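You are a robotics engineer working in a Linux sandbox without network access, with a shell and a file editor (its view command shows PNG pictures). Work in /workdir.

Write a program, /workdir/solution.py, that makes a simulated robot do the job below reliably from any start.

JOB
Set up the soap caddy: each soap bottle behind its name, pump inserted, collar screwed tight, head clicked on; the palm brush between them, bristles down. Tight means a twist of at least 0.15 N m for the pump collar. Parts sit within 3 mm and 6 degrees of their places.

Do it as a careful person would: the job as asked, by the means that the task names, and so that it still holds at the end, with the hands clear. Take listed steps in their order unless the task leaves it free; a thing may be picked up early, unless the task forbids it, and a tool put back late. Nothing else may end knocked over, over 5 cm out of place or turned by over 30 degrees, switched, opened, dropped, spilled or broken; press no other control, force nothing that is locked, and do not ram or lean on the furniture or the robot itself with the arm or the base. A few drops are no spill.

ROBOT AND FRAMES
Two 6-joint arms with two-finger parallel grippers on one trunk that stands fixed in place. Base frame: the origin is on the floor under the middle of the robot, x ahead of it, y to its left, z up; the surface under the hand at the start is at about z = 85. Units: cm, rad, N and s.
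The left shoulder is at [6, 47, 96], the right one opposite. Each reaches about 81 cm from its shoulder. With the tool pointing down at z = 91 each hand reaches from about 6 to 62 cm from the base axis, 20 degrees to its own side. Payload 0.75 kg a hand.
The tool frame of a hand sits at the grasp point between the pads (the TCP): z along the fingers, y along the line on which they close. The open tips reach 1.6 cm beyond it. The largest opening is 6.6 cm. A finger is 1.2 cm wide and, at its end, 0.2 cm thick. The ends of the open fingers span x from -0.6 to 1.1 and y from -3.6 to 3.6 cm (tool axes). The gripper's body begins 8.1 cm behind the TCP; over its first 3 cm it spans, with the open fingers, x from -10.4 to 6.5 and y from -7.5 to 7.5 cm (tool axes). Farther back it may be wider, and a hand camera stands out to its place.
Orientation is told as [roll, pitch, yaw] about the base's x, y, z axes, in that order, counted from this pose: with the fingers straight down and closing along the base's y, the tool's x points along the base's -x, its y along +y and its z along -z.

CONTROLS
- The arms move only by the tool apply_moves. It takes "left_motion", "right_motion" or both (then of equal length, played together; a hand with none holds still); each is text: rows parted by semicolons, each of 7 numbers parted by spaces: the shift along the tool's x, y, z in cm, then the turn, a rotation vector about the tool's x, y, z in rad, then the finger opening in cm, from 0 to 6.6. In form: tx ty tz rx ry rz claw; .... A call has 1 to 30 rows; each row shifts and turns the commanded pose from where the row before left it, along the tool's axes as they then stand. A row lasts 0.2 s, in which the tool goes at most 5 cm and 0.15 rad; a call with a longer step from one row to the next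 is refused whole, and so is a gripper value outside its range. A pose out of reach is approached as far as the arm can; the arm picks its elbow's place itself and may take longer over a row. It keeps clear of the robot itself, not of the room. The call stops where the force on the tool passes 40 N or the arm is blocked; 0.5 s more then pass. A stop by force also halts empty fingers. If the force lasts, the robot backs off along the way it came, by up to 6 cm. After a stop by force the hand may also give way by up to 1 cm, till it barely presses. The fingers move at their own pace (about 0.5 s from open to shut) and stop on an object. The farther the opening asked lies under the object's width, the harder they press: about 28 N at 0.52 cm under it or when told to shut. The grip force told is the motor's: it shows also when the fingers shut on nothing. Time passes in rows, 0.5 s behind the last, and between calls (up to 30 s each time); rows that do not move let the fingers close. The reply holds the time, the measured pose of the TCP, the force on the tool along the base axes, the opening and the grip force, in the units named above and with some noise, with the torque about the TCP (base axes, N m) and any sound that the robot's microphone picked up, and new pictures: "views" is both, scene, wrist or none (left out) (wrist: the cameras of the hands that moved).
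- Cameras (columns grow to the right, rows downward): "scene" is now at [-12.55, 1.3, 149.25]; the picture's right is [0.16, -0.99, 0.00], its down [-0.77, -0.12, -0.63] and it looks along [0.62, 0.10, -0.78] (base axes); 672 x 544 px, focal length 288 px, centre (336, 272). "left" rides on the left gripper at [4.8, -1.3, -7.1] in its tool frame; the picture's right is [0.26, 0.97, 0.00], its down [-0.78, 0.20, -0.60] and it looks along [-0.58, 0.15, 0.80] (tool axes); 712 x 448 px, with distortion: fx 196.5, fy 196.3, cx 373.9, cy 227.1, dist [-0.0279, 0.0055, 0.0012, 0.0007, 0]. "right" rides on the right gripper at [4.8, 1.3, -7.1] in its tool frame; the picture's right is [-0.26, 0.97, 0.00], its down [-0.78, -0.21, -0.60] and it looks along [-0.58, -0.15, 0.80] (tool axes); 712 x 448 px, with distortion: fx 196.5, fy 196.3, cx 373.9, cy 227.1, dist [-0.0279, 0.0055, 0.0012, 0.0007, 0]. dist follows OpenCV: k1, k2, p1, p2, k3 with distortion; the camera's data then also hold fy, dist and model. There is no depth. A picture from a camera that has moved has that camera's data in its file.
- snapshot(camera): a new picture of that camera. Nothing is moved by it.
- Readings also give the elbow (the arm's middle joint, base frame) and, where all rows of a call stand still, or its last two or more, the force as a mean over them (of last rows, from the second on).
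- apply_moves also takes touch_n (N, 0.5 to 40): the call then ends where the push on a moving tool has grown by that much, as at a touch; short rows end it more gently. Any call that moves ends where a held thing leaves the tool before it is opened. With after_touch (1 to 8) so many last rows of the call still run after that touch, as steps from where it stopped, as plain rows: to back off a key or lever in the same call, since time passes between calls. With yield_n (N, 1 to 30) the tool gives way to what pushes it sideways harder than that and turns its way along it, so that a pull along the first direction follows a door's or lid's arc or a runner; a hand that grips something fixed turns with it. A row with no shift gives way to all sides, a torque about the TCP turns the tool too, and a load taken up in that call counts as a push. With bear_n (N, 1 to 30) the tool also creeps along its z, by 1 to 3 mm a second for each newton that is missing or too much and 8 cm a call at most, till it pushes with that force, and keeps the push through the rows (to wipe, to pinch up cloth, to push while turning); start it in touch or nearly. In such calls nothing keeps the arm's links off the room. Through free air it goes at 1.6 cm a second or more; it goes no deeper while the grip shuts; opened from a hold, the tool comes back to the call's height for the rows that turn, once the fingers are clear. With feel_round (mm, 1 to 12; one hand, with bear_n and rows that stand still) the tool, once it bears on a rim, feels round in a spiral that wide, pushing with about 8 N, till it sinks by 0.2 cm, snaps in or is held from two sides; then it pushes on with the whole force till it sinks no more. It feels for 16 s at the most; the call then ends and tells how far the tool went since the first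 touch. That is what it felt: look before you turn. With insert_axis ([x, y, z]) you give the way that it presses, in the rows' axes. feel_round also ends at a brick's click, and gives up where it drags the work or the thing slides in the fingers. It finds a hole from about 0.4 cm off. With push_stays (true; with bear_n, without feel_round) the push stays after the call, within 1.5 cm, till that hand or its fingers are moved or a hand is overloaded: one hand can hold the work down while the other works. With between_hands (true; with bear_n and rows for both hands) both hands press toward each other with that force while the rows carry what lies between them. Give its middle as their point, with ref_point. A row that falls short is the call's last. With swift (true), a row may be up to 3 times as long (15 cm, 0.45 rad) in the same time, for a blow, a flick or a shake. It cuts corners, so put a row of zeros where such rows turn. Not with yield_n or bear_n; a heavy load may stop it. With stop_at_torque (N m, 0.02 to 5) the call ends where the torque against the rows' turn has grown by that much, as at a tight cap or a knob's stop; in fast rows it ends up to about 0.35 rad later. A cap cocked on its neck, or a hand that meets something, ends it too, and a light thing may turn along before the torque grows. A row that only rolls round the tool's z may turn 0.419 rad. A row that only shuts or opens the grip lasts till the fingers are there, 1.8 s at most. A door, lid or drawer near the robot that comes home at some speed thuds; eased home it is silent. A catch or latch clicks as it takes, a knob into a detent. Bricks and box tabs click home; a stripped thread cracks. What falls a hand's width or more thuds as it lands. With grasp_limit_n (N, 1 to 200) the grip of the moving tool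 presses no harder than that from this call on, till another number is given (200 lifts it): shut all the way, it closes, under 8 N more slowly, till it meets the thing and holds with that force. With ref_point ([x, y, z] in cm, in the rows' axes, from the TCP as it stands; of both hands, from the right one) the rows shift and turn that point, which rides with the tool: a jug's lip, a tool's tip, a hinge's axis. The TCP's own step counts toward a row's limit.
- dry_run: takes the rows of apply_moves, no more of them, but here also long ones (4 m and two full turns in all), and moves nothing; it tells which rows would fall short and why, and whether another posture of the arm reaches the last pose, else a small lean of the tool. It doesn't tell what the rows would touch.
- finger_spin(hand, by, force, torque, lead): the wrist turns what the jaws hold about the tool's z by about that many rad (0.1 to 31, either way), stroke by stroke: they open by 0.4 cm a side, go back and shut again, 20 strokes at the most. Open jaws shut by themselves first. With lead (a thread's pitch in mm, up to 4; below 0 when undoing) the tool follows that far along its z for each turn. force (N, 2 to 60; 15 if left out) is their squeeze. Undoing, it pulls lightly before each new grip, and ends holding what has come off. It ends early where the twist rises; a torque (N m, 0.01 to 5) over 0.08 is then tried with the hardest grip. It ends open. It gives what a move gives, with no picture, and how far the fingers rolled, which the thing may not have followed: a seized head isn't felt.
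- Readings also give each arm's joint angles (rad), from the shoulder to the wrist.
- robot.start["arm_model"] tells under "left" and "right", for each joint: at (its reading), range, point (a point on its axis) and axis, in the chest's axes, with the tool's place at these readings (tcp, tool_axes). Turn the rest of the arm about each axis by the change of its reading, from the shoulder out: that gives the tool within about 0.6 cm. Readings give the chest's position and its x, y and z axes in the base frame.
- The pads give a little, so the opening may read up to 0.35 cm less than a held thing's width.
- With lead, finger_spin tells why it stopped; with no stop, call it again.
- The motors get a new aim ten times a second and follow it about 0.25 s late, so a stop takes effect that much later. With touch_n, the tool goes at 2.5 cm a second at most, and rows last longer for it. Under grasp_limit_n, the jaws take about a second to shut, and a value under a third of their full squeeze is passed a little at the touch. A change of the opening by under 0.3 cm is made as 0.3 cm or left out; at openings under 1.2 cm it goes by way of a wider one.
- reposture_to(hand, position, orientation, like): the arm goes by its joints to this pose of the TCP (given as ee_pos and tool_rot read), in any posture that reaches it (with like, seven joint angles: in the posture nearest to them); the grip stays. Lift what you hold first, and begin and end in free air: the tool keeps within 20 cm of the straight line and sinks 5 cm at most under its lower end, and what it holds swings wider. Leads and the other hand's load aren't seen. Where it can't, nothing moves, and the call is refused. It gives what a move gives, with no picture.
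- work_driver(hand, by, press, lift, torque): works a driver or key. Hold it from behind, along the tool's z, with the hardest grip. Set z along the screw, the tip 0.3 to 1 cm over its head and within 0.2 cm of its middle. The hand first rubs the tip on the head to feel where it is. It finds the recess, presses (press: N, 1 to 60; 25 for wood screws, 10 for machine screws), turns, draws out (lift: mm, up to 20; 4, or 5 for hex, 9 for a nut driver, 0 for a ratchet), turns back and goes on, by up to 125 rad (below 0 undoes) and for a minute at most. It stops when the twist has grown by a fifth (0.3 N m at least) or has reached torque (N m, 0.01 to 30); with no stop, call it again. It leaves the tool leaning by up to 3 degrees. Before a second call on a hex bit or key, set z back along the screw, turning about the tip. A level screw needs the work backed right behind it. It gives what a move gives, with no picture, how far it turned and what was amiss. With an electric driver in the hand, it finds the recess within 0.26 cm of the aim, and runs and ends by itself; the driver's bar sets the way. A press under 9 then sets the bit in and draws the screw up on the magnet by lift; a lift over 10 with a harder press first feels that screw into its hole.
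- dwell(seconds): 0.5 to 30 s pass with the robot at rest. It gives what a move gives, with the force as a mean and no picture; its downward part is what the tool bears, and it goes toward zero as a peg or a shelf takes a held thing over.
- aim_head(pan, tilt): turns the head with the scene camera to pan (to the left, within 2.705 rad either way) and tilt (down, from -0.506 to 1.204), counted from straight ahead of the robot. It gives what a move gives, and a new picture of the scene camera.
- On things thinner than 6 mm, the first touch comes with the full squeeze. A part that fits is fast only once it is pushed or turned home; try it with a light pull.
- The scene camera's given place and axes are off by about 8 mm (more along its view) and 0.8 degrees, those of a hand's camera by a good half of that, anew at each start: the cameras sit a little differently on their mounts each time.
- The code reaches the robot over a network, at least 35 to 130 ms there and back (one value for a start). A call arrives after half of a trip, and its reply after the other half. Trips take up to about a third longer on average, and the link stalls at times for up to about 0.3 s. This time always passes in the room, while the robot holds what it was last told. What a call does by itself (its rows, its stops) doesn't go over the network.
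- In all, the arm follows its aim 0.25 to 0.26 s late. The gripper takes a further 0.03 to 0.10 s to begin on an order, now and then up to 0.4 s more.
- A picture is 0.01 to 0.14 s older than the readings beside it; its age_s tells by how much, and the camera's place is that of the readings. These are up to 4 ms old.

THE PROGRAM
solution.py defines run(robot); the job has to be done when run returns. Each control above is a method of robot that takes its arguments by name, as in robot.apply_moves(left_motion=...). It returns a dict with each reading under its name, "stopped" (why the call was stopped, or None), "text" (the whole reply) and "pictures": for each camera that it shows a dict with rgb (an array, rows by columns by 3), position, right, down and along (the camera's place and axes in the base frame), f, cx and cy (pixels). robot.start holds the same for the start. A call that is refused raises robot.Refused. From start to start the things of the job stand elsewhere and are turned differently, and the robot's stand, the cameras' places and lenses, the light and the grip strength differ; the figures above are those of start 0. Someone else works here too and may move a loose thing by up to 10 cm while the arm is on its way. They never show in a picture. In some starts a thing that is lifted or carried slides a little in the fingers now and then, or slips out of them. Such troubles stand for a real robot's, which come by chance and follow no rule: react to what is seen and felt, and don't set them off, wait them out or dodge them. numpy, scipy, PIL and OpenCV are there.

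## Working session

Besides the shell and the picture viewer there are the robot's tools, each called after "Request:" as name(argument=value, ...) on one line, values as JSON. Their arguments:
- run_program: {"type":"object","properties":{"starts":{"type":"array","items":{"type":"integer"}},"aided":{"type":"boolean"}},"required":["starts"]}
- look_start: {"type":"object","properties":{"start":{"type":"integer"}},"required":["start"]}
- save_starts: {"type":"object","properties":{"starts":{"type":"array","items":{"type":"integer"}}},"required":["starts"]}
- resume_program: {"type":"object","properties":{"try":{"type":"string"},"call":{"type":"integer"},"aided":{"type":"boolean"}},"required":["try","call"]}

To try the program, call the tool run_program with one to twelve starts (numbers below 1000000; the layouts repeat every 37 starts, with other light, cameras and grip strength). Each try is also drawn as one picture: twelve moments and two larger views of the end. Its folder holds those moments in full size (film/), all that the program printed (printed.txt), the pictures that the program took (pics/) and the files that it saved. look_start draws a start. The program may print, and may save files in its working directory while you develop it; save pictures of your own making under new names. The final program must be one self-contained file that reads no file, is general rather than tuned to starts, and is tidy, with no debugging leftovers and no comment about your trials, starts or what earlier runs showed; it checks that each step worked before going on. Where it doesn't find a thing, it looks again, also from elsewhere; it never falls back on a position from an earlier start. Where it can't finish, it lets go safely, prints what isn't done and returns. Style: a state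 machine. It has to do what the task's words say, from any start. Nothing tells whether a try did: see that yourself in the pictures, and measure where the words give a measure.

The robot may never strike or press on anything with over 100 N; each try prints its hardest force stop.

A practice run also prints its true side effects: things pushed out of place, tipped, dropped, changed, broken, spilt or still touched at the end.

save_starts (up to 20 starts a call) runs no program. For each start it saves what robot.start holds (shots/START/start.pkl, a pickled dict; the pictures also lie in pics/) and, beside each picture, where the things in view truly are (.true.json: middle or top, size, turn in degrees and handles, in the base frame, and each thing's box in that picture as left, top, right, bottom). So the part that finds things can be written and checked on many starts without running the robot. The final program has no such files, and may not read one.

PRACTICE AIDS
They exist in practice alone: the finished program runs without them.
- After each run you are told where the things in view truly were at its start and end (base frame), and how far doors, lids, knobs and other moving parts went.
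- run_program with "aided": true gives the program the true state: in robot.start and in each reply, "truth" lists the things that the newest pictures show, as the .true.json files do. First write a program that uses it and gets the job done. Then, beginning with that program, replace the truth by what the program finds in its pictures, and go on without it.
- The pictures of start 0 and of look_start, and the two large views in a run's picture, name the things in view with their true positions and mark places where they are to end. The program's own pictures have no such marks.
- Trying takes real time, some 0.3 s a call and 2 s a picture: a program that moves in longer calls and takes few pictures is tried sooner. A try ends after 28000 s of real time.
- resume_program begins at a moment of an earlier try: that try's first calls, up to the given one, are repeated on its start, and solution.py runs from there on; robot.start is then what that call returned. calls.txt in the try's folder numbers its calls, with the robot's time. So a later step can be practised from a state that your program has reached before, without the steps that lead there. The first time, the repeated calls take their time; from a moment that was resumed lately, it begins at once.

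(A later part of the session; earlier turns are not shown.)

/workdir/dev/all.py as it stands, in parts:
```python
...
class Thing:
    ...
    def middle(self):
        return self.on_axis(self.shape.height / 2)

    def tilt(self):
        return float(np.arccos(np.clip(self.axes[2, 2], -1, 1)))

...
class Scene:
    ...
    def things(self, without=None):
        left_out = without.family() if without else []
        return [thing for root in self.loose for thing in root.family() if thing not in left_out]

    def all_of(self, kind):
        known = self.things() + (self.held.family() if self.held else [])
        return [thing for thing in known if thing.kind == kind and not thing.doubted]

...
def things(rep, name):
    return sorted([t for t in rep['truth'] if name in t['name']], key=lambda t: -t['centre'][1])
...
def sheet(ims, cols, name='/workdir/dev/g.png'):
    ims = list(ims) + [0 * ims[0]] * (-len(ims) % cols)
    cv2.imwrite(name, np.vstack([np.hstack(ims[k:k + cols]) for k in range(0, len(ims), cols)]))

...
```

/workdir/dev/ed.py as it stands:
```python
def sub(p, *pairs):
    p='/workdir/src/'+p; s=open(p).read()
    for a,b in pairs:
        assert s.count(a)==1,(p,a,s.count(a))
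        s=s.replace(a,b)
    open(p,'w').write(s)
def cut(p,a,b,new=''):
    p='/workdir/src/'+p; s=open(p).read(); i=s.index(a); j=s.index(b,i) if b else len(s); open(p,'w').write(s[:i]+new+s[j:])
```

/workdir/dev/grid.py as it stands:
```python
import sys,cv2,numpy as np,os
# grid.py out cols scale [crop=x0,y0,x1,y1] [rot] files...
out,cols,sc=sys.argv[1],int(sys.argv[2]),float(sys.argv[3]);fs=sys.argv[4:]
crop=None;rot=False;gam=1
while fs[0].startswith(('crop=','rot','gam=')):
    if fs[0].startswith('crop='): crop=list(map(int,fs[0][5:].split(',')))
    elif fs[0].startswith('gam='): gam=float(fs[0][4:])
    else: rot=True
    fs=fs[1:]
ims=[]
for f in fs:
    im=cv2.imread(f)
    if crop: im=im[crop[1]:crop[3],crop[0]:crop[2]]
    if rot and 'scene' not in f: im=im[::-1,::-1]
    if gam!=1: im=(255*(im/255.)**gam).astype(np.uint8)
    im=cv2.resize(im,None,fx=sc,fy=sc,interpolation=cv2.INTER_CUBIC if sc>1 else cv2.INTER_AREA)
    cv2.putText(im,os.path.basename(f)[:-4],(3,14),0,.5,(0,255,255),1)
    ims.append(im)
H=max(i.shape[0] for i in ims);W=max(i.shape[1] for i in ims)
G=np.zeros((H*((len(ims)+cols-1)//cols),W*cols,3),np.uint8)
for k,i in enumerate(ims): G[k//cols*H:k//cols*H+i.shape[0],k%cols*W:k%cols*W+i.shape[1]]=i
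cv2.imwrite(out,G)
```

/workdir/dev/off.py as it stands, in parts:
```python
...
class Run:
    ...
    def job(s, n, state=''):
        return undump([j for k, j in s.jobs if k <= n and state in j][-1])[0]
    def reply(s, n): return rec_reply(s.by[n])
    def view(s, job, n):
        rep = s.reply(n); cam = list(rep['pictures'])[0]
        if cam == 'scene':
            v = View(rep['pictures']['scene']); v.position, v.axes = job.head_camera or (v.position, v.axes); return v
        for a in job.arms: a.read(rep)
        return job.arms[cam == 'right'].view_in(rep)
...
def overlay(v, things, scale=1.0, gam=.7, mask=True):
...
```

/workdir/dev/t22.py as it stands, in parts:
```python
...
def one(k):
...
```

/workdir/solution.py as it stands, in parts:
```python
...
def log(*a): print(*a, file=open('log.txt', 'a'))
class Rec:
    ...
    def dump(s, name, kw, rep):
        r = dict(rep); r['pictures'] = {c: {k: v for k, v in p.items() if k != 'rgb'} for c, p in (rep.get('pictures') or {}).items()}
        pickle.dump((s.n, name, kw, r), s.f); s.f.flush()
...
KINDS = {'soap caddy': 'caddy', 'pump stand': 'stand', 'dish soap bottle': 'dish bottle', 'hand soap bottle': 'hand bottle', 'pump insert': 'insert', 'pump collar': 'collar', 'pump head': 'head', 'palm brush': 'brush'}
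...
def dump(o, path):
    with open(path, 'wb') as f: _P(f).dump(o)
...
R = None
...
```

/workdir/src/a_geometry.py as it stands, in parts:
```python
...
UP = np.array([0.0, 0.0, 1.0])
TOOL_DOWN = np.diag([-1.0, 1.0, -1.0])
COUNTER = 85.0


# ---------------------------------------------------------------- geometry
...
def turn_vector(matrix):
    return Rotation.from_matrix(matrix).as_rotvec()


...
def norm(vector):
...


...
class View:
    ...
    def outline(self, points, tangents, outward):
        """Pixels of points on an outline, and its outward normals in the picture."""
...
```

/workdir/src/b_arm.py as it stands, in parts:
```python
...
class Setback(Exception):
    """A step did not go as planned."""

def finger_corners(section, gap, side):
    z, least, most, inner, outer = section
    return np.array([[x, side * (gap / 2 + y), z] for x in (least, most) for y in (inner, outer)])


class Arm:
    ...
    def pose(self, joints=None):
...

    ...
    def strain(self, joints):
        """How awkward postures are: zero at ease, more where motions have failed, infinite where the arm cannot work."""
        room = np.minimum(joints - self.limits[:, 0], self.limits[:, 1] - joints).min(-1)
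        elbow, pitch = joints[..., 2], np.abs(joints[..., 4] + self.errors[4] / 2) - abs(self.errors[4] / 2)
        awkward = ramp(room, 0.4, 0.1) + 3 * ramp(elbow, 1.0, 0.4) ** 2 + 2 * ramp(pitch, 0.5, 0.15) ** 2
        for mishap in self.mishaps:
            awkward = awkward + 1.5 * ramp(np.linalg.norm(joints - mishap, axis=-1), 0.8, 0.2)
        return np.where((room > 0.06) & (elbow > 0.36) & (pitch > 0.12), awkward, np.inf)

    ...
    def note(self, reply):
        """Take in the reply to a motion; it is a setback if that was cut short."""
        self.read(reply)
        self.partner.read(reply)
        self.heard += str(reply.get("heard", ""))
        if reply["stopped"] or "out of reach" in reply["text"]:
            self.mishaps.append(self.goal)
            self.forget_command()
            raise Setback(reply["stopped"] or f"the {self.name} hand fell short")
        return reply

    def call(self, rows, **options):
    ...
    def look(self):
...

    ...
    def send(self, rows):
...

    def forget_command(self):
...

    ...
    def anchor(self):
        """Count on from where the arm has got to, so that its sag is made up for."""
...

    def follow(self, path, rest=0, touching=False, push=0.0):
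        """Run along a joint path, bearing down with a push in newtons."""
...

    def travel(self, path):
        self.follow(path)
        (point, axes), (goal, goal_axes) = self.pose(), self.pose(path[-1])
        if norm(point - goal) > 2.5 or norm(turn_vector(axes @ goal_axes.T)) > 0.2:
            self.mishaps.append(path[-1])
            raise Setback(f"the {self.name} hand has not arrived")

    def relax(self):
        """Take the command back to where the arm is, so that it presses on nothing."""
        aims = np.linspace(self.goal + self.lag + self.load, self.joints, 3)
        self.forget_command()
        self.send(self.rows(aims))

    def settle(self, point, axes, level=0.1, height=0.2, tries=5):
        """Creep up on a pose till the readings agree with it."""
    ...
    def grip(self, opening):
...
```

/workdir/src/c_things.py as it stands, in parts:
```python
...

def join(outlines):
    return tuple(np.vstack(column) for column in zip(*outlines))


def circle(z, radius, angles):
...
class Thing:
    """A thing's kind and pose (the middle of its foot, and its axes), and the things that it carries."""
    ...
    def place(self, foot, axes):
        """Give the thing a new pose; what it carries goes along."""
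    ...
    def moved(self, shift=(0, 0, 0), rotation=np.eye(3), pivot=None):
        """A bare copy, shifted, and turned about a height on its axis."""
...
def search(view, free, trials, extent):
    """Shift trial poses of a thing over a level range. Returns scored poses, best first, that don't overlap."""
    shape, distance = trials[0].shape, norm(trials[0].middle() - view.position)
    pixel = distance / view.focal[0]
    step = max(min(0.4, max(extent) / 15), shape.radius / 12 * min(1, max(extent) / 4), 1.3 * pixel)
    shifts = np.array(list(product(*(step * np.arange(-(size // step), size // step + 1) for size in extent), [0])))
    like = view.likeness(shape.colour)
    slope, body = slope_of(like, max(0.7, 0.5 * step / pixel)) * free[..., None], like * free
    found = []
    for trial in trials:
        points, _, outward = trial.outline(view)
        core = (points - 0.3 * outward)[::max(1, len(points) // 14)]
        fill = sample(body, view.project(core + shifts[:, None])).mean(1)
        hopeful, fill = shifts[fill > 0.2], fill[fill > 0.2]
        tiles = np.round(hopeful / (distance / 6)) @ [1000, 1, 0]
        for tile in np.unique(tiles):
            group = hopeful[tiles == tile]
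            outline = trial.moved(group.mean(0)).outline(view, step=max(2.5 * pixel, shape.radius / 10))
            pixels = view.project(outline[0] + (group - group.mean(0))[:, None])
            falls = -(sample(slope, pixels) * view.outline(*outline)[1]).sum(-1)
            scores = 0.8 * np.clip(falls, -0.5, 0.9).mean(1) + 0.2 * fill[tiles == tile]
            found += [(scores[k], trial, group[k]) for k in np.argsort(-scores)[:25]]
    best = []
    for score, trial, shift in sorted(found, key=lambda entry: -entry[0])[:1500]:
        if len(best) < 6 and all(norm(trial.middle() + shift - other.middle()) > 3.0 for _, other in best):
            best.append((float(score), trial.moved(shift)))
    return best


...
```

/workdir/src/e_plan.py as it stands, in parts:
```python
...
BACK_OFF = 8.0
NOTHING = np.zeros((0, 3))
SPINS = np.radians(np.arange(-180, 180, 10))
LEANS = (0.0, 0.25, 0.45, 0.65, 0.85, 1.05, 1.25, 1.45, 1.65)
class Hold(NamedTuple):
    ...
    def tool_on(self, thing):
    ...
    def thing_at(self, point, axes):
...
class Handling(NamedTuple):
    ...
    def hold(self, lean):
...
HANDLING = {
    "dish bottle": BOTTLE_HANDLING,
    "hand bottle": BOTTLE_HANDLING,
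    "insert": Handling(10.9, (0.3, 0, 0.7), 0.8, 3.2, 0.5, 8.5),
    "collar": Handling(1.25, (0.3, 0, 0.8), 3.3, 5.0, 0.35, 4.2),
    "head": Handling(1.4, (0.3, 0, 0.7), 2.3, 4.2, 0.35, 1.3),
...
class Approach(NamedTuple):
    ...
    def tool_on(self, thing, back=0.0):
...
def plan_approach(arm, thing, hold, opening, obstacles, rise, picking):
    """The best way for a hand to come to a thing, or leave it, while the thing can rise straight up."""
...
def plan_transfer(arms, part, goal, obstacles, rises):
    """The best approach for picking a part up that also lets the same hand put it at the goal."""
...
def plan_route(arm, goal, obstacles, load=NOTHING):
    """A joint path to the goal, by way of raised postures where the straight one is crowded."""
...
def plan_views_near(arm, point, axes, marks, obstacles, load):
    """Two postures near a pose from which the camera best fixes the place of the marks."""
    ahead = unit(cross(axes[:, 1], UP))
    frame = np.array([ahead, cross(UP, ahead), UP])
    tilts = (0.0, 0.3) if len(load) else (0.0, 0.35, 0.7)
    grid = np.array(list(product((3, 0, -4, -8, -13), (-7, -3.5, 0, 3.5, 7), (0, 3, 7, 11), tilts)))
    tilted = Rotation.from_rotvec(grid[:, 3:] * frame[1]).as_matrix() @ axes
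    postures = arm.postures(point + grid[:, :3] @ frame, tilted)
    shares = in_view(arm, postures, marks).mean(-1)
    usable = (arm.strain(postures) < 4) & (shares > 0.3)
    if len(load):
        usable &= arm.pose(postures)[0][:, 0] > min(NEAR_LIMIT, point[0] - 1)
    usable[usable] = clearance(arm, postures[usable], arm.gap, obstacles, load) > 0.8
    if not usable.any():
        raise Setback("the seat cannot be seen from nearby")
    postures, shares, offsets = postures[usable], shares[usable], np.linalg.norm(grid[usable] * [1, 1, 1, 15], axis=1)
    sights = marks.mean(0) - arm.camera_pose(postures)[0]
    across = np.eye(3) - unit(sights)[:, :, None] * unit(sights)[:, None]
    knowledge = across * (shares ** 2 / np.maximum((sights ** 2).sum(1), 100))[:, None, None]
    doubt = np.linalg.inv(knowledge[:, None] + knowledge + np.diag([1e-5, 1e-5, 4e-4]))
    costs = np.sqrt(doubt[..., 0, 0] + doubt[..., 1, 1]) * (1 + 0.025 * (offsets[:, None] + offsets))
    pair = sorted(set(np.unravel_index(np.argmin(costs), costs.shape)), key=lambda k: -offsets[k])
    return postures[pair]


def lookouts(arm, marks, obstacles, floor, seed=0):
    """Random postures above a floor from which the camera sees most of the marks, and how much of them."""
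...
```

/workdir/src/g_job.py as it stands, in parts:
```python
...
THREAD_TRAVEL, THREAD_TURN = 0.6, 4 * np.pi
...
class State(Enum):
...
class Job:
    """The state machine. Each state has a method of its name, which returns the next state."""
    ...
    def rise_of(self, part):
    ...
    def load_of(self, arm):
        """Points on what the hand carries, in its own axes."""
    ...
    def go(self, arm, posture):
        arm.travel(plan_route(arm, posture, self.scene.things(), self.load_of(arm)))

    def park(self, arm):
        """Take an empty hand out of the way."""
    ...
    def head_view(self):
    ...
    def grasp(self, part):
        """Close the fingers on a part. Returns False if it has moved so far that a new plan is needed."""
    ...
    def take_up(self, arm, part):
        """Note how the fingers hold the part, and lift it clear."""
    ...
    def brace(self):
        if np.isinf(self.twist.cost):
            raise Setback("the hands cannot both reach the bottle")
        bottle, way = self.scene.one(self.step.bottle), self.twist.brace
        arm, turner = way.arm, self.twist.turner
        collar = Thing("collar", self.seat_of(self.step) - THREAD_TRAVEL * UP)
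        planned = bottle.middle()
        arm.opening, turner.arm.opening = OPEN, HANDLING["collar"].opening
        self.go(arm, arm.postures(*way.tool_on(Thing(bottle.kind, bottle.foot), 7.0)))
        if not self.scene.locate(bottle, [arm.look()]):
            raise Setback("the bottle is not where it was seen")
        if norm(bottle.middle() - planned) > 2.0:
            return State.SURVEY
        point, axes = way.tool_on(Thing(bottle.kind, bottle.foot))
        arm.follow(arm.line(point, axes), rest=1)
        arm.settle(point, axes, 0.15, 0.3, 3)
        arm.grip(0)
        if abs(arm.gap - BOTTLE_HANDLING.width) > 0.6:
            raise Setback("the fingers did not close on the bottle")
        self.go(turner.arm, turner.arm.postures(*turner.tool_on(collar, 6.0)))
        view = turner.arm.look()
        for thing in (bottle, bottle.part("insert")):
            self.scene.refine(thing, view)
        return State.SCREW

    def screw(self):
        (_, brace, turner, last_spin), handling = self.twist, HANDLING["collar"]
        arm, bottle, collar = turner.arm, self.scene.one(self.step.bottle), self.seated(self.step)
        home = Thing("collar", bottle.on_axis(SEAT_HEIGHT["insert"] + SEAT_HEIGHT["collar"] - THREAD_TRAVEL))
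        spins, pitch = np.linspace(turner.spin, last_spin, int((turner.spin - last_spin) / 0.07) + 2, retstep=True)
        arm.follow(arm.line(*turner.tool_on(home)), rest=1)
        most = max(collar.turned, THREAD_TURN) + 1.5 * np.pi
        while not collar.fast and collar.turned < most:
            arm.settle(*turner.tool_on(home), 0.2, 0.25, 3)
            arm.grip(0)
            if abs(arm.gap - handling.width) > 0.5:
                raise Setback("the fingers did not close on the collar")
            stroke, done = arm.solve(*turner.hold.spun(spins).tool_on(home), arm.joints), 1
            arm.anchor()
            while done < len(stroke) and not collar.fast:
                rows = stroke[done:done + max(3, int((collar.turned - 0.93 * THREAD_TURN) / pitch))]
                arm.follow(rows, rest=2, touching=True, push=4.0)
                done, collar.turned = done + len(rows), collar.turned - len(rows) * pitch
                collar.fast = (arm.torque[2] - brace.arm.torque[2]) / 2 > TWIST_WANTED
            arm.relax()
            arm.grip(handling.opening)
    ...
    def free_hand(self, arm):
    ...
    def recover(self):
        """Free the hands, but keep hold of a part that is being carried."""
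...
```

```bash
cd /workdir && cut -c1-220 runs/025_start8/log.txt; ls runs/025_start8/pics | grep png; python3 dev/grid.py dev/g.png 2 0.9 gam=0.6 $(ls runs/025_start8/pics/*_left.png | sed -n '2,3p;6p') $(ls runs/025_start8/pics/*_right.png | tail -1)
```

```text
5.0 5.02 0.0 [2.9, -1.5, 0.1] [46.35, 17.47, 98.3] 4.83 [('dish soap bottle', [46.5, 16.9, 91.9], 1), ('pump collar', [46.4, 16.8, 97.9], 1)]
0 3.32 21.0 [1.4, -1.1, -0.4] [46.17, 17.32, 98.35] 4.83 [('dish soap bottle', [46.5, 16.8, 92.0], 1), ('pump collar', [46.6, 16.8, 97.9], 1)]
0 3.32 20.8 [2.6, -0.3, 0.1] [46.17, 17.32, 98.36] 4.83 [('dish soap bottle', [46.5, 16.8, 92.0], 1), ('pump collar', [46.6, 16.8, 97.9], 1)]
5.0 5.02 0.1 [2.6, -1.9, -0.8] [46.21, 17.35, 98.36] 4.83 [('dish soap bottle', [46.5, 16.8, 92.0], 0), ('pump collar', [46.6, 16.8, 98.0], 0)]
0 3.34 20.9 [1.6, -1.3, 2.0] [46.0, 17.13, 98.45] 4.81 [('dish soap bottle', [46.6, 16.7, 92.0], 3), ('pump collar', [46.4, 16.6, 97.9], 3)]
222_left.png
222_scene.png
223_left.png
223_scene.png
224_left.png
224_scene.png
225_left.png
225_scene.png
226_left.png
226_scene.png
227_right.png
```

View /workdir/dev/g.png

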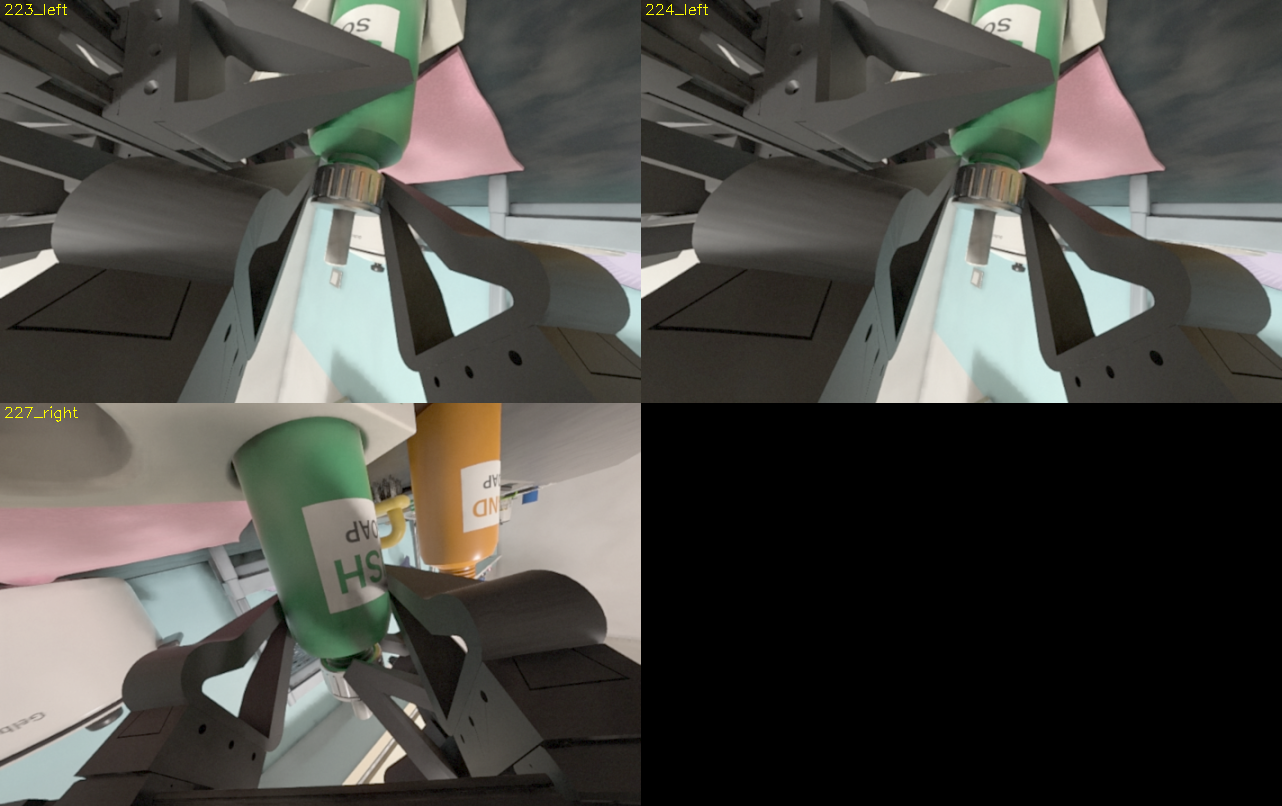

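```bash
cd /workdir && for s in 9 10 12 14; do echo "== $s"; grep -v "   fit" runs/024_start$s/log.txt | grep -B4 -A11 "left the tool" | cut -c1-250 | grep -v "CHOOSE\|RECOVER"; done
```

```text
== 9
  [472] locate True 2 head:4.6,-2.6,1.1 y0
  [475] locate True 3 head:4.6,-2.6,1.0 y0
  [479] grip left 0 2.29
[481] CARRY seat the head of the dish bottle t=819.9 cpu=35
  SETBACK stopped in row 7 (left hand): the held thing left the tool; the commanded pose is now the measured one ['carry:1677', 'watch:1441', 'go:1372', 'travel:383', 'new:1985', 'follow:380', 'send:347', 'call:326', 'note:322']
  [484] grip left 2.5 2.5
[485] SURVEY seat the head of the dish bottle t=825.6 cpu=35
  [487] stock caddy:5.6,-5.1,-0.3 y-0 dish bottle:6.6,-5.5,1.1 insert:7.6,-6.1,0.1 collar:7.6,-6.1,0.1 hand bottle:5.7,-2.2,1.4 insert:5.0,0.1,0.3 collar:5.0,0.1,0.3 stand:2.8,-1.7,0.6 y0 brush:9.0,-5.0,0.0 head:11.1,-1.7,0.0 y11 head:5.4,-1.8,0.0 y-
[487] PLAN seat the head of the dish bottle t=None cpu=37
[487] PICK seat the head of the dish bottle t=None cpu=38
  [489] locate True 1 head:3.9,-2.2,-0.0 y3
  [491] locate True 2 head:4.8,-2.6,-0.5 y0
  [494] locate True 3 head:4.7,-2.6,-0.5 y-0
  [496] grip right 0 2.29
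== 10
  [587] locate True 2 brush:-2.1,3.6,3.1
  [590] locate True 3 brush:-2.2,3.7,3.3
  [592] grip right 0 3.15
[594] CARRY seat the brush t=971.5 cpu=42
  SETBACK stopped in row 6 (right hand): the held thing left the tool; the commanded pose is now the measured one ['carry:1677', 'watch:1441', 'go:1372', 'travel:383', 'new:1985', 'follow:380', 'send:347', 'call:326', 'note:322']
end [595] t=973.5 cpu=43
== 12
  [49] locate True 2 dish bottle:-0.3,-2.0,0.6
  [52] locate True 3 dish bottle:-0.3,-2.0,0.3
  [54] grip left 0 4.99
[56] CARRY seat the dish bottle t=129.3 cpu=15
  SETBACK stopped in row 5 (left hand): the held thing left the tool; the commanded pose is now the measured one ['carry:1677', 'watch:1441', 'go:1372', 'travel:383', 'new:1985', 'follow:380', 'send:347', 'call:326', 'note:322']
  [59] grip left 2.5 2.5
[60] SURVEY seat the dish bottle t=135.5 cpu=15
  [62] stock caddy:-2.8,-2.7,0.0 y-1 stand:-0.6,-2.1,0.0 y1 insert:-0.6,-2.3,0.0 insert:-0.6,-2.8,0.0 hand bottle:-0.5,-4.1,0.0 brush:-1.3,-1.9,0.0 collar:-0.6,-3.2,0.0 collar:-1.3,-0.6,0.0 head:-4.2,-3.7,0.0 y-4 head:-0.1,-0.9,0.0 y5
[62] PLAN seat the dish bottle t=None cpu=16
[62] SEEK seat the dish bottle t=None cpu=16
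[62] PLAN seat the dish bottle t=None cpu=18
[62] PICK seat the dish bottle t=None cpu=18
  [64] locate False 1 dish bottle:?
  [66] locate False 2 dish bottle:?
== 14
  [350] locate True 1 stand:1.8,3.5,0.4 y1 insert:2.9,2.6,0.6
  [352] locate True 2 stand:1.6,2.9,1.1 y0 insert:2.9,3.5,0.5
  [355] locate True 3 stand:1.5,2.9,1.1 y0 insert:3.0,3.4,0.5
  [357] grip right 0 0.95
  SETBACK stopped in row 6 (right hand): the held thing left the tool; the commanded pose is now the measured one ['pick:1619', 'take_up:1667', 'new:1985', 'follow:380', 'send:347', 'call:326', 'note:322']
  [361] grip right 2.5 2.5
[362] SURVEY seat the insert of the hand bottle t=600.1 cpu=27
  [364] stock caddy:3.0,6.7,-1.3 y-0 dish bottle:3.5,4.7,0.2 insert:5.1,3.5,-0.9 collar:5.1,3.5,-0.9 hand bottle:1.7,7.8,-1.3 stand:1.5,2.9,1.1 y0 brush:10.5,3.9,0.0 collar:0.2,1.1,0.0 head:2.8,1.4,0.0 y8 head:-3.8,2.6,0.0 y-8
[364] PLAN seat the insert of the hand bottle t=None cpu=28
[364] SEEK seat the insert of the hand bottle t=None cpu=28
[364] PLAN seat the insert of the hand bottle t=None cpu=31
[364] PICK seat the insert of the hand bottle t=None cpu=32
  [366] locate False 1 insert:?
  SETBACK the insert is not where it was seen ['pick:1617', 'grasp:1631', 'lose_sight_of:1655']
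```

```bash
cd /workdir/dev && cat > u14.py <<'E'
from off import *
r = Run(24, 12); j = r.job(62, 'PICK'); print([(t.kind,t.middle(),np.degrees(t.tilt())) for t in j.scene.all_of('dish bottle')], [t for t in things(r.reply(62),'dish soap')])
v=r.view(j,62); ims=[overlay(v,j.scene.things(),2.5)[330:778,400:1112]]
for n in (64,66): ims.append(overlay(r.view(j,n),j.scene.things(),1))
r = Run(24, 14); j = r.job(364, 'PICK'); v=r.view(j,364); ims.append(overlay(v,j.scene.things(),2.5)[330:778,700:1412]); print([(t.kind,t.middle(),np.degrees(t.tilt())) for t in j.scene.all_of('insert')])
sheet(ims,2)
E
python3 u14.py
```

```text
[('dish bottle', array([65.923, 55.801, 87.6  ]), np.float64(90.0))] [{'name': 'dish soap bottle', 'centre': [44.4, 31.4, 87.6], 'size': [5.2, 5.2, 11.6], 'yaw': 61.0, 'tilt': 90, 'foot_top_z': [84.9, 90.3]}]
[('insert', array([58.807,  8.346, 94.864]), np.float64(0.07043410433971307)), ('insert', array([62.371, 60.998, 85.987]), np.float64(84.0))]
```

View /workdir/dev/g.png

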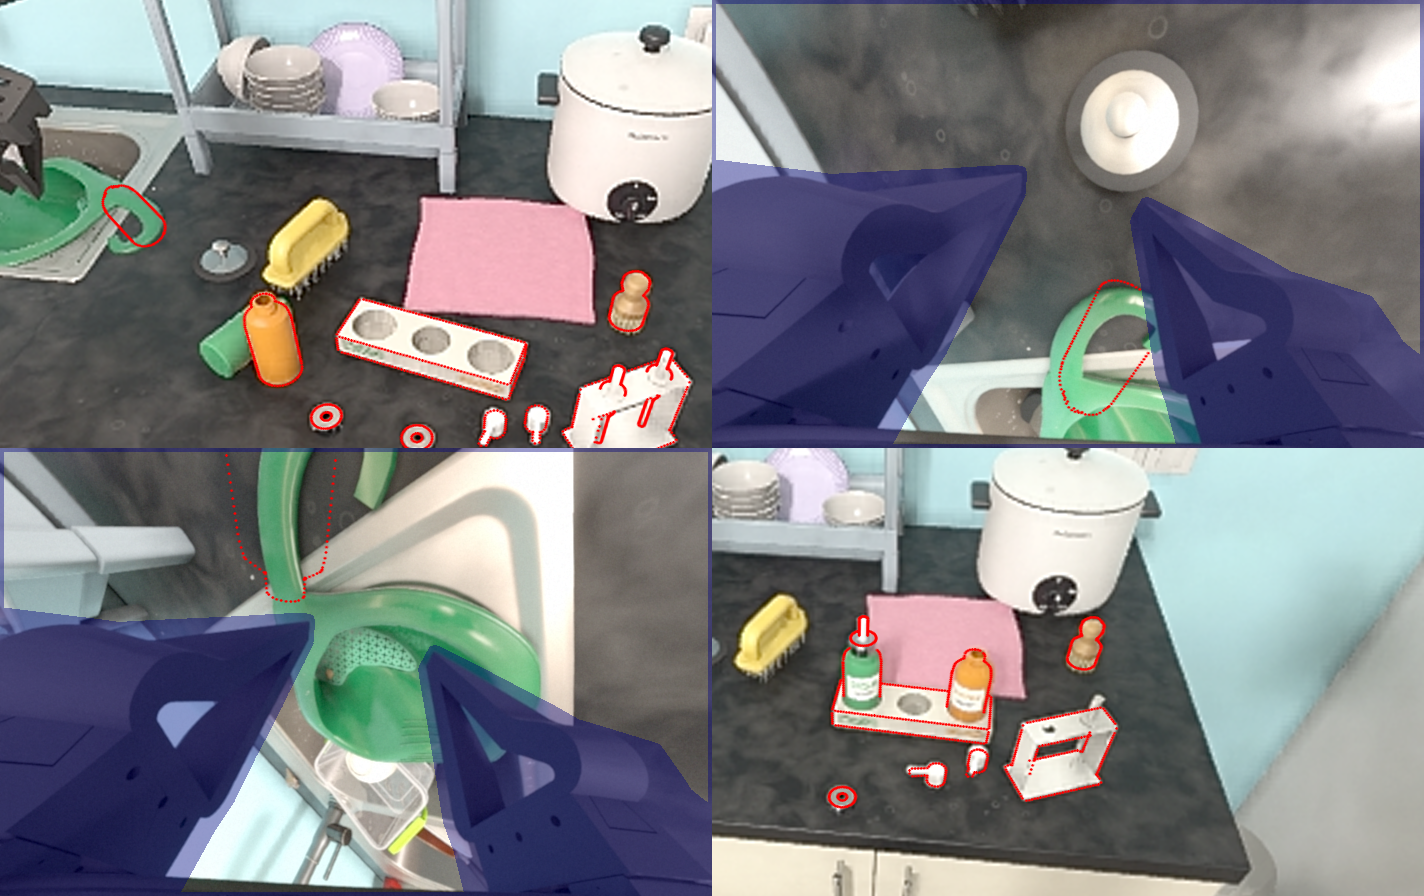

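```bash
cd /workdir/dev && python3 - <<'E'
from ed import *
cut('b_arm.py','    def travel(self','    def relax','''    def travel(self, path):
        """Run along a long joint path. A straight wrist is crossed from rest, by the pitch joint alone."""
        path = path[np.r_[np.abs(path[:-1, 4]) > 0.2, True]]
        for stretch in np.split(path, np.flatnonzero(path[1:, 4] * path[:-1, 4] < 0) + 1):
            if stretch[0, 4] * self.joints[4] < 0.02:
                self.follow(np.linspace(self.joints, np.r_[self.joints[:4], stretch[0, 4], self.joints[5]], 5)[1:])
            self.follow(stretch)
        (point, axes), (goal, goal_axes) = self.pose(), self.pose(path[-1])
        if norm(point - goal) > 2.5 or norm(turn_vector(axes @ goal_axes.T)) > 0.2:
            raise Shortfall(f"the {self.name} hand has not arrived")

''')
sub('b_arm.py',
('''def finger_corners''','''class Shortfall(Setback):
    """A hand touched nothing, but did not get to where it was sent."""


def finger_corners'''),
('''        if reply["stopped"] or "out of reach" in reply["text"]:
            self.mishaps.append(self.goal)
            self.forget_command()
            raise Setback(reply["stopped"] or f"the {self.name} hand fell short")
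''','''        if reply["stopped"] or "out of reach" in reply["text"]:
            if "left the tool" not in reply["text"]:
                self.mishaps.append(self.goal)
            self.forget_command()
            raise Setback(reply["stopped"]) if reply["stopped"] else Shortfall(f"the {self.name} hand fell short")
'''),
('''(elbow > 0.36) & (pitch > 0.12)''','''(elbow > 0.46) & (pitch > 0.2)'''))
sub('g_job.py',
('''        arm.travel(plan_route(arm, posture, self.scene.things(), self.load_of(arm)))
''','''        with suppress(Shortfall):
            return arm.travel(plan_route(arm, posture, self.scene.things(), self.load_of(arm)))
        arm.travel(plan_route(arm, posture, self.scene.things(), self.load_of(arm)))
'''),
('''            raise Setback("the fingers did not close on the bottle")
''','''            raise Setback("the fingers did not close on the bottle")
        arm.follow(arm.joints[None], rest=1, push=6.0)
'''),
('''SEAT_HEIGHT["collar"] - THREAD_TRAVEL))
        spins''','''SEAT_HEIGHT["collar"] - THREAD_TRAVEL / 2))
        spins'''),
('''            arm.settle(*turner.tool_on(home), 0.2, 0.25, 3)
            arm.grip(0)
            if abs(arm.gap - handling.width) > 0.5:
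                raise Setback("the fingers did not close on the collar")
''','''            self.take_collar(turner, home)
'''),
('''    def screw(self):''','''    def take_collar(self, way, collar):
        """Close the fingers on a collar, and higher up if they catch on the bottle's shoulder."""
        for _ in range(3):
            way.arm.settle(*way.tool_on(collar), 0.2, 0.2, 3)
            way.arm.grip(0)
            if abs(way.arm.gap - HANDLING["collar"].width) < 0.4:
                return
            way.arm.grip(HANDLING["collar"].opening)
            collar.place(collar.foot + 0.25 * np.sign(way.arm.gap - HANDLING["collar"].width) * UP, collar.axes)
        raise Setback("the fingers did not close on the collar")

    def screw(self):'''))
sub('g_job.py',('''            if abs(way.arm.gap - HANDLING["collar"].width) < 0.4:
                return
            way.arm.grip(HANDLING["collar"].opening)
            collar.place(collar.foot + 0.25 * np.sign(way.arm.gap - HANDLING["collar"].width) * UP, collar.axes)
''','''            excess = way.arm.gap - HANDLING["collar"].width
            if abs(excess) < 0.4:
                return
            way.arm.grip(HANDLING["collar"].opening)
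            collar.place(collar.foot + 0.3 * np.sign(excess) * UP, collar.axes)
'''),('''and higher up if they catch on the bottle's shoulder."""''','''higher up if they catch the bottle, and lower if they miss."""'''))
sub('e_plan.py',('''    costs = np.sqrt(doubt[..., 0, 0] + doubt[..., 1, 1]) * (1 + 0.025 * (offsets[:, None] + offsets))
''','''    burdens = 0.025 * offsets + 0.06 * arm.strain(postures)
    costs = np.sqrt(doubt[..., 0, 0] + doubt[..., 1, 1]) * (1 + burdens[:, None] + burdens)
'''))
sub('c_things.py',('''def join(outlines):
    return tuple(np.vstack(column) for column in zip(*outlines))''','''def join(outlines):
    return tuple(np.vstack(column) for column in zip([NOTHING] * 3, *outlines))'''),
('''            outline = trial.moved(group.mean(0)).outline(view, step=max(2.5 * pixel, shape.radius / 10))
''','''            outline = trial.moved(group.mean(0)).outline(view, step=max(2.5 * pixel, shape.radius / 10))
            if len(outline[0]) < 6:
                continue
'''))
sub('e_plan.py',('NOTHING = np.zeros((0, 3))\n',''))
sub('a_geometry.py',('COUNTER = 85.0\n','COUNTER = 85.0\nNOTHING = np.zeros((0, 3))\n'))
E
cat > e11.py <<'E'
def survey_drops(job):
    rng = np.random.default_rng(int(job.arms[0].joints[0] * 1e6) % 1000 + int(job.scene.one('caddy').foot[0] * 100))
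    cad = job.scene.one('caddy')
    for kind in ['head', 'collar', 'head', 'collar', 'insert', 'insert', 'brush', 'dish bottle', 'hand bottle']:
      try:
        parts = [p for p in job.scene.all_of(kind) if not getattr(p, 'used', False)]
        if not parts: continue
        part = parts[0]; goal = Thing(kind, cad.at([0, 0, {'head': 15, 'collar': 12, 'insert': 4}.get(kind, .8)]))
        way = plan_transfer(job.arms, part, goal, job.scene.things(part), (job.rise_of(part), 3))
        if way.arm is None: continue
        job.way, job.part, job.spot = way, part, None
        if not job.grasp(part): continue
        arm = way.arm; job.take_up(arm, part)
        w = plan_approach(arm, goal, job.hold, HANDLING[kind].opening, job.scene.things(), 3, False); p, ax = w.tool_on(goal)
        path = plan_route(arm, arm.postures(p + (HANDLING[kind].depth + 2) * UP, ax), job.scene.things(), job.load_of(arm))
        k = min(int(rng.integers(2, 8)), len(path)); arm.anchor(); rows = arm.rows([arm.joints] + list(path[:k + 2]))
        rows = rows[:k] + [r.rsplit(' ', 1)[0] + ' %.1f' % min(6.6, HANDLING[kind].width + 1.5) for r in rows[k:]]
        arm.opening = min(6.6, HANDLING[kind].width + 1.5); arm.send(rows); arm.forget_command(); job.scene.held = None
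        at = job.hold.thing_at(*arm.pose(path[min(k, len(path) - 1)]))[0]
        job.park(arm); v = job.head_view(); ns = [R.n]
        marks = np.r_[at[:2], COUNTER] + circle(0, 11, np.arange(12.0))
        postures, shares = lookouts(arm, marks, job.scene.things(), COUNTER + 18)
        for q in postures[np.argsort(-shares)[:2]]: job.go(arm, q); arm.look(); ns.append(R.n)
        job.park(arm)
        ts = [t for n in R.hist[-7:] for t in n.get('truth') or [] if KINDS.get(t['name']) == kind]
        t = min(ts, key=lambda t: norm(np.array(t['centre'][:2]) - at[:2])) if ts else None
        log('DROP', kind, ns, at.round(1), t and (t['centre'], t['yaw'], t.get('tilt')))
        dump((job, kind, at, ns), f'drop_{ns[0]}.pkl')
      except Setback as e:
        log('SETBACK', e); job.recover(); job.scene.held = None
        for a in job.arms: job.free_hand(a)
    return State.DONE
Job.choose = survey_drops
Rec.hist = []
_d = Rec.dump
def _dump(s, name, kw, rep): _d(s, name, kw, rep); s.hist.append({'truth': rep.get('truth') if rep.get('pictures') else None})
Rec.dump = _dump
VERBOSE = False
E
bash build.sh; cat e11.py >> ../solution.py; python3 t22.py | cut -c1-150 | grep -c XX;  python3 t22.py | grep "XX\|/1[0-9] \|/[7-9] " | cut -c1-150
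```

```text
9
 0 dL0.5/0 iR1.4/2 cL0.6/1 TL0.8:60/6 | hL1.2/3 iR0.6/0 c--XX-- TR1.0:35/10 | hL0.6/1 hR0.5/1 bR1.1/3 3s
 1 dL0.5/0 iR1.4/2 cL0.3/1 TL0.6:100/5 | hL0.5/0 iR0.6/0 cR0.6/1 TR0.8:50/7 | hL0.3/1 hR0.5/1 bL1.2/3 4s
 5 hL0.5/0 iR1.4/4 cL0.5/1 TL0.8:75/6 | dL0.6/1 iR0.8/1 cL0.8/2 TR1.0:30/9 | hL0.5/1 hR0.6/2 bL1.1/4 3s
 6 dL0.5/0 iL1.1/2 cL0.3/1 T--XX-- | hL0.6/0 iR1.1/2 cL0.6/2 T--XX-- | hL0.5/1 hL0.6/2 bL1.2/3 2s
 8 dL0.5/0 iL0.8/1 cL0.3/1 TL0.8:90/6 | hL0.5/0 iR0.8/1 cL0.5/1 TR1.0:40/8 | hL0.3/1 hL0.5/1 bL1.2/3 3s
 9 dL0.5/0 iR0.8/2 cL0.5/1 TL0.8:80/5 | hL1.1/2 iR0.6/0 cR0.5/1 TR0.8:55/7 | hR0.8/2 hR0.5/1 bR0.8/2 3s
12 dL0.5/0 iL0.8/1 cL0.3/1 TL0.8:85/6 | hL0.5/0 iR0.6/1 cL0.5/1 TL0.8:115/3 | hL0.5/1 hR0.8/3 b--XX-- 3s
13 dL0.5/0 iL1.6/3 cL0.3/1 TL0.8:85/6 | hL0.6/0 iR0.8/1 cL0.6/2 TR1.0:40/9 | hL0.5/1 hL0.6/1 bL0.8/2 3s
14 dL0.6/0 iR1.4/3 cL0.6/2 TL0.8:45/11 | hL1.1/3 iR0.8/1 cR0.6/1 TR1.0:30/12 | hL0.6/2 hR0.8/3 bR1.2/4 3s
15 dL0.5/0 iL1.6/2 cL0.3/1 TL0.8:80/4 | hL0.5/0 iR0.8/1 cL0.5/1 TL0.8:45/7 | hL0.3/1 hR0.6/1 bL1.1/3 3s
17 dL0.5/0 iL1.1/2 cL0.3/1 T--XX-- | hL0.5/0 iR1.1/2 cL0.5/1 TL0.8:45/7 | hL0.3/1 hL0.5/1 bL0.8/2 3s
18 dL0.5/0 iL1.6/3 cL0.3/1 T--XX-- | hL0.6/0 iR1.1/2 cL0.6/2 TL0.8:40/9 | hL0.5/1 hL0.6/1 bL1.2/3 2s
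19 dL0.5/0 iL0.8/1 cL0.3/1 TL0.8:85/5 | hL0.5/0 iR0.6/1 cR0.6/1 TL0.8:105/3 | hL0.3/1 hR0.8/7 bR1.2/4 4s
20 dL0.5/0 iL0.8/1 cL0.3/1 TL0.8:90/6 | hL0.5/0 iR0.8/1 cL0.5/1 TR1.0:45/7 | hL0.3/1 hL0.5/1 bL1.2/2 3s
22 dL0.5/0 iL1.1/2 cL0.3/1 T--XX-- | hL0.5/0 iR1.1/2 cL0.3/1 TL0.8:70/4 | hL0.3/1 hL0.5/1 bL1.1/3 3s
26 dL0.5/0 iR1.1/2 cL0.5/1 TL0.8:80/5 | hL0.8/1 iR0.6/0 cR0.5/1 TR1.0:50/6 | hR0.8/3 h--XX-- bR1.2/3 3s
28 dL0.5/0 iR1.4/3 cL0.5/1 TL0.8:75/6 | hL1.1/2 iR0.8/1 cR0.6/1 TR1.0:30/10 | hL0.6/1 hR0.6/2 bR1.2/2 3s
30 dL0.5/0 iL0.8/1 cL0.3/1 T--XX-- | hL0.5/0 iR0.8/2 cL0.5/1 TR1.0:30/11 | hL0.3/1 hL0.6/1 bL1.1/3 4s
31 dL0.5/0 iL0.8/1 cL0.3/1 TL0.8:90/6 | hL0.5/0 iR0.8/1 cL0.5/1 TR1.0:35/8 | hL0.3/1 hL0.6/1 bL0.8/2 4s
32 dL0.5/0 iR1.1/2 cL0.3/1 TL0.8:70/4 | hL0.6/1 iR0.6/0 cR0.6/2 TR1.0:45/7 | hL0.5/1 hR0.5/2 bL0.8/2 5s
34 dL0.5/0 iL0.8/1 cL0.3/1 TL0.8:65/5 | hL0.5/0 iR0.6/1 cL0.5/1 TR1.0:40/7 | hL0.3/1 hL0.5/1 bR1.2/4 3s
35 dL0.5/0 iL0.6/1 cL0.3/1 T--XX-- | hL0.5/0 iL0.8/1 cL0.5/1 TL0.8:40/10 | hL0.3/1 hL0.5/1 bL1.2/2 3s
```

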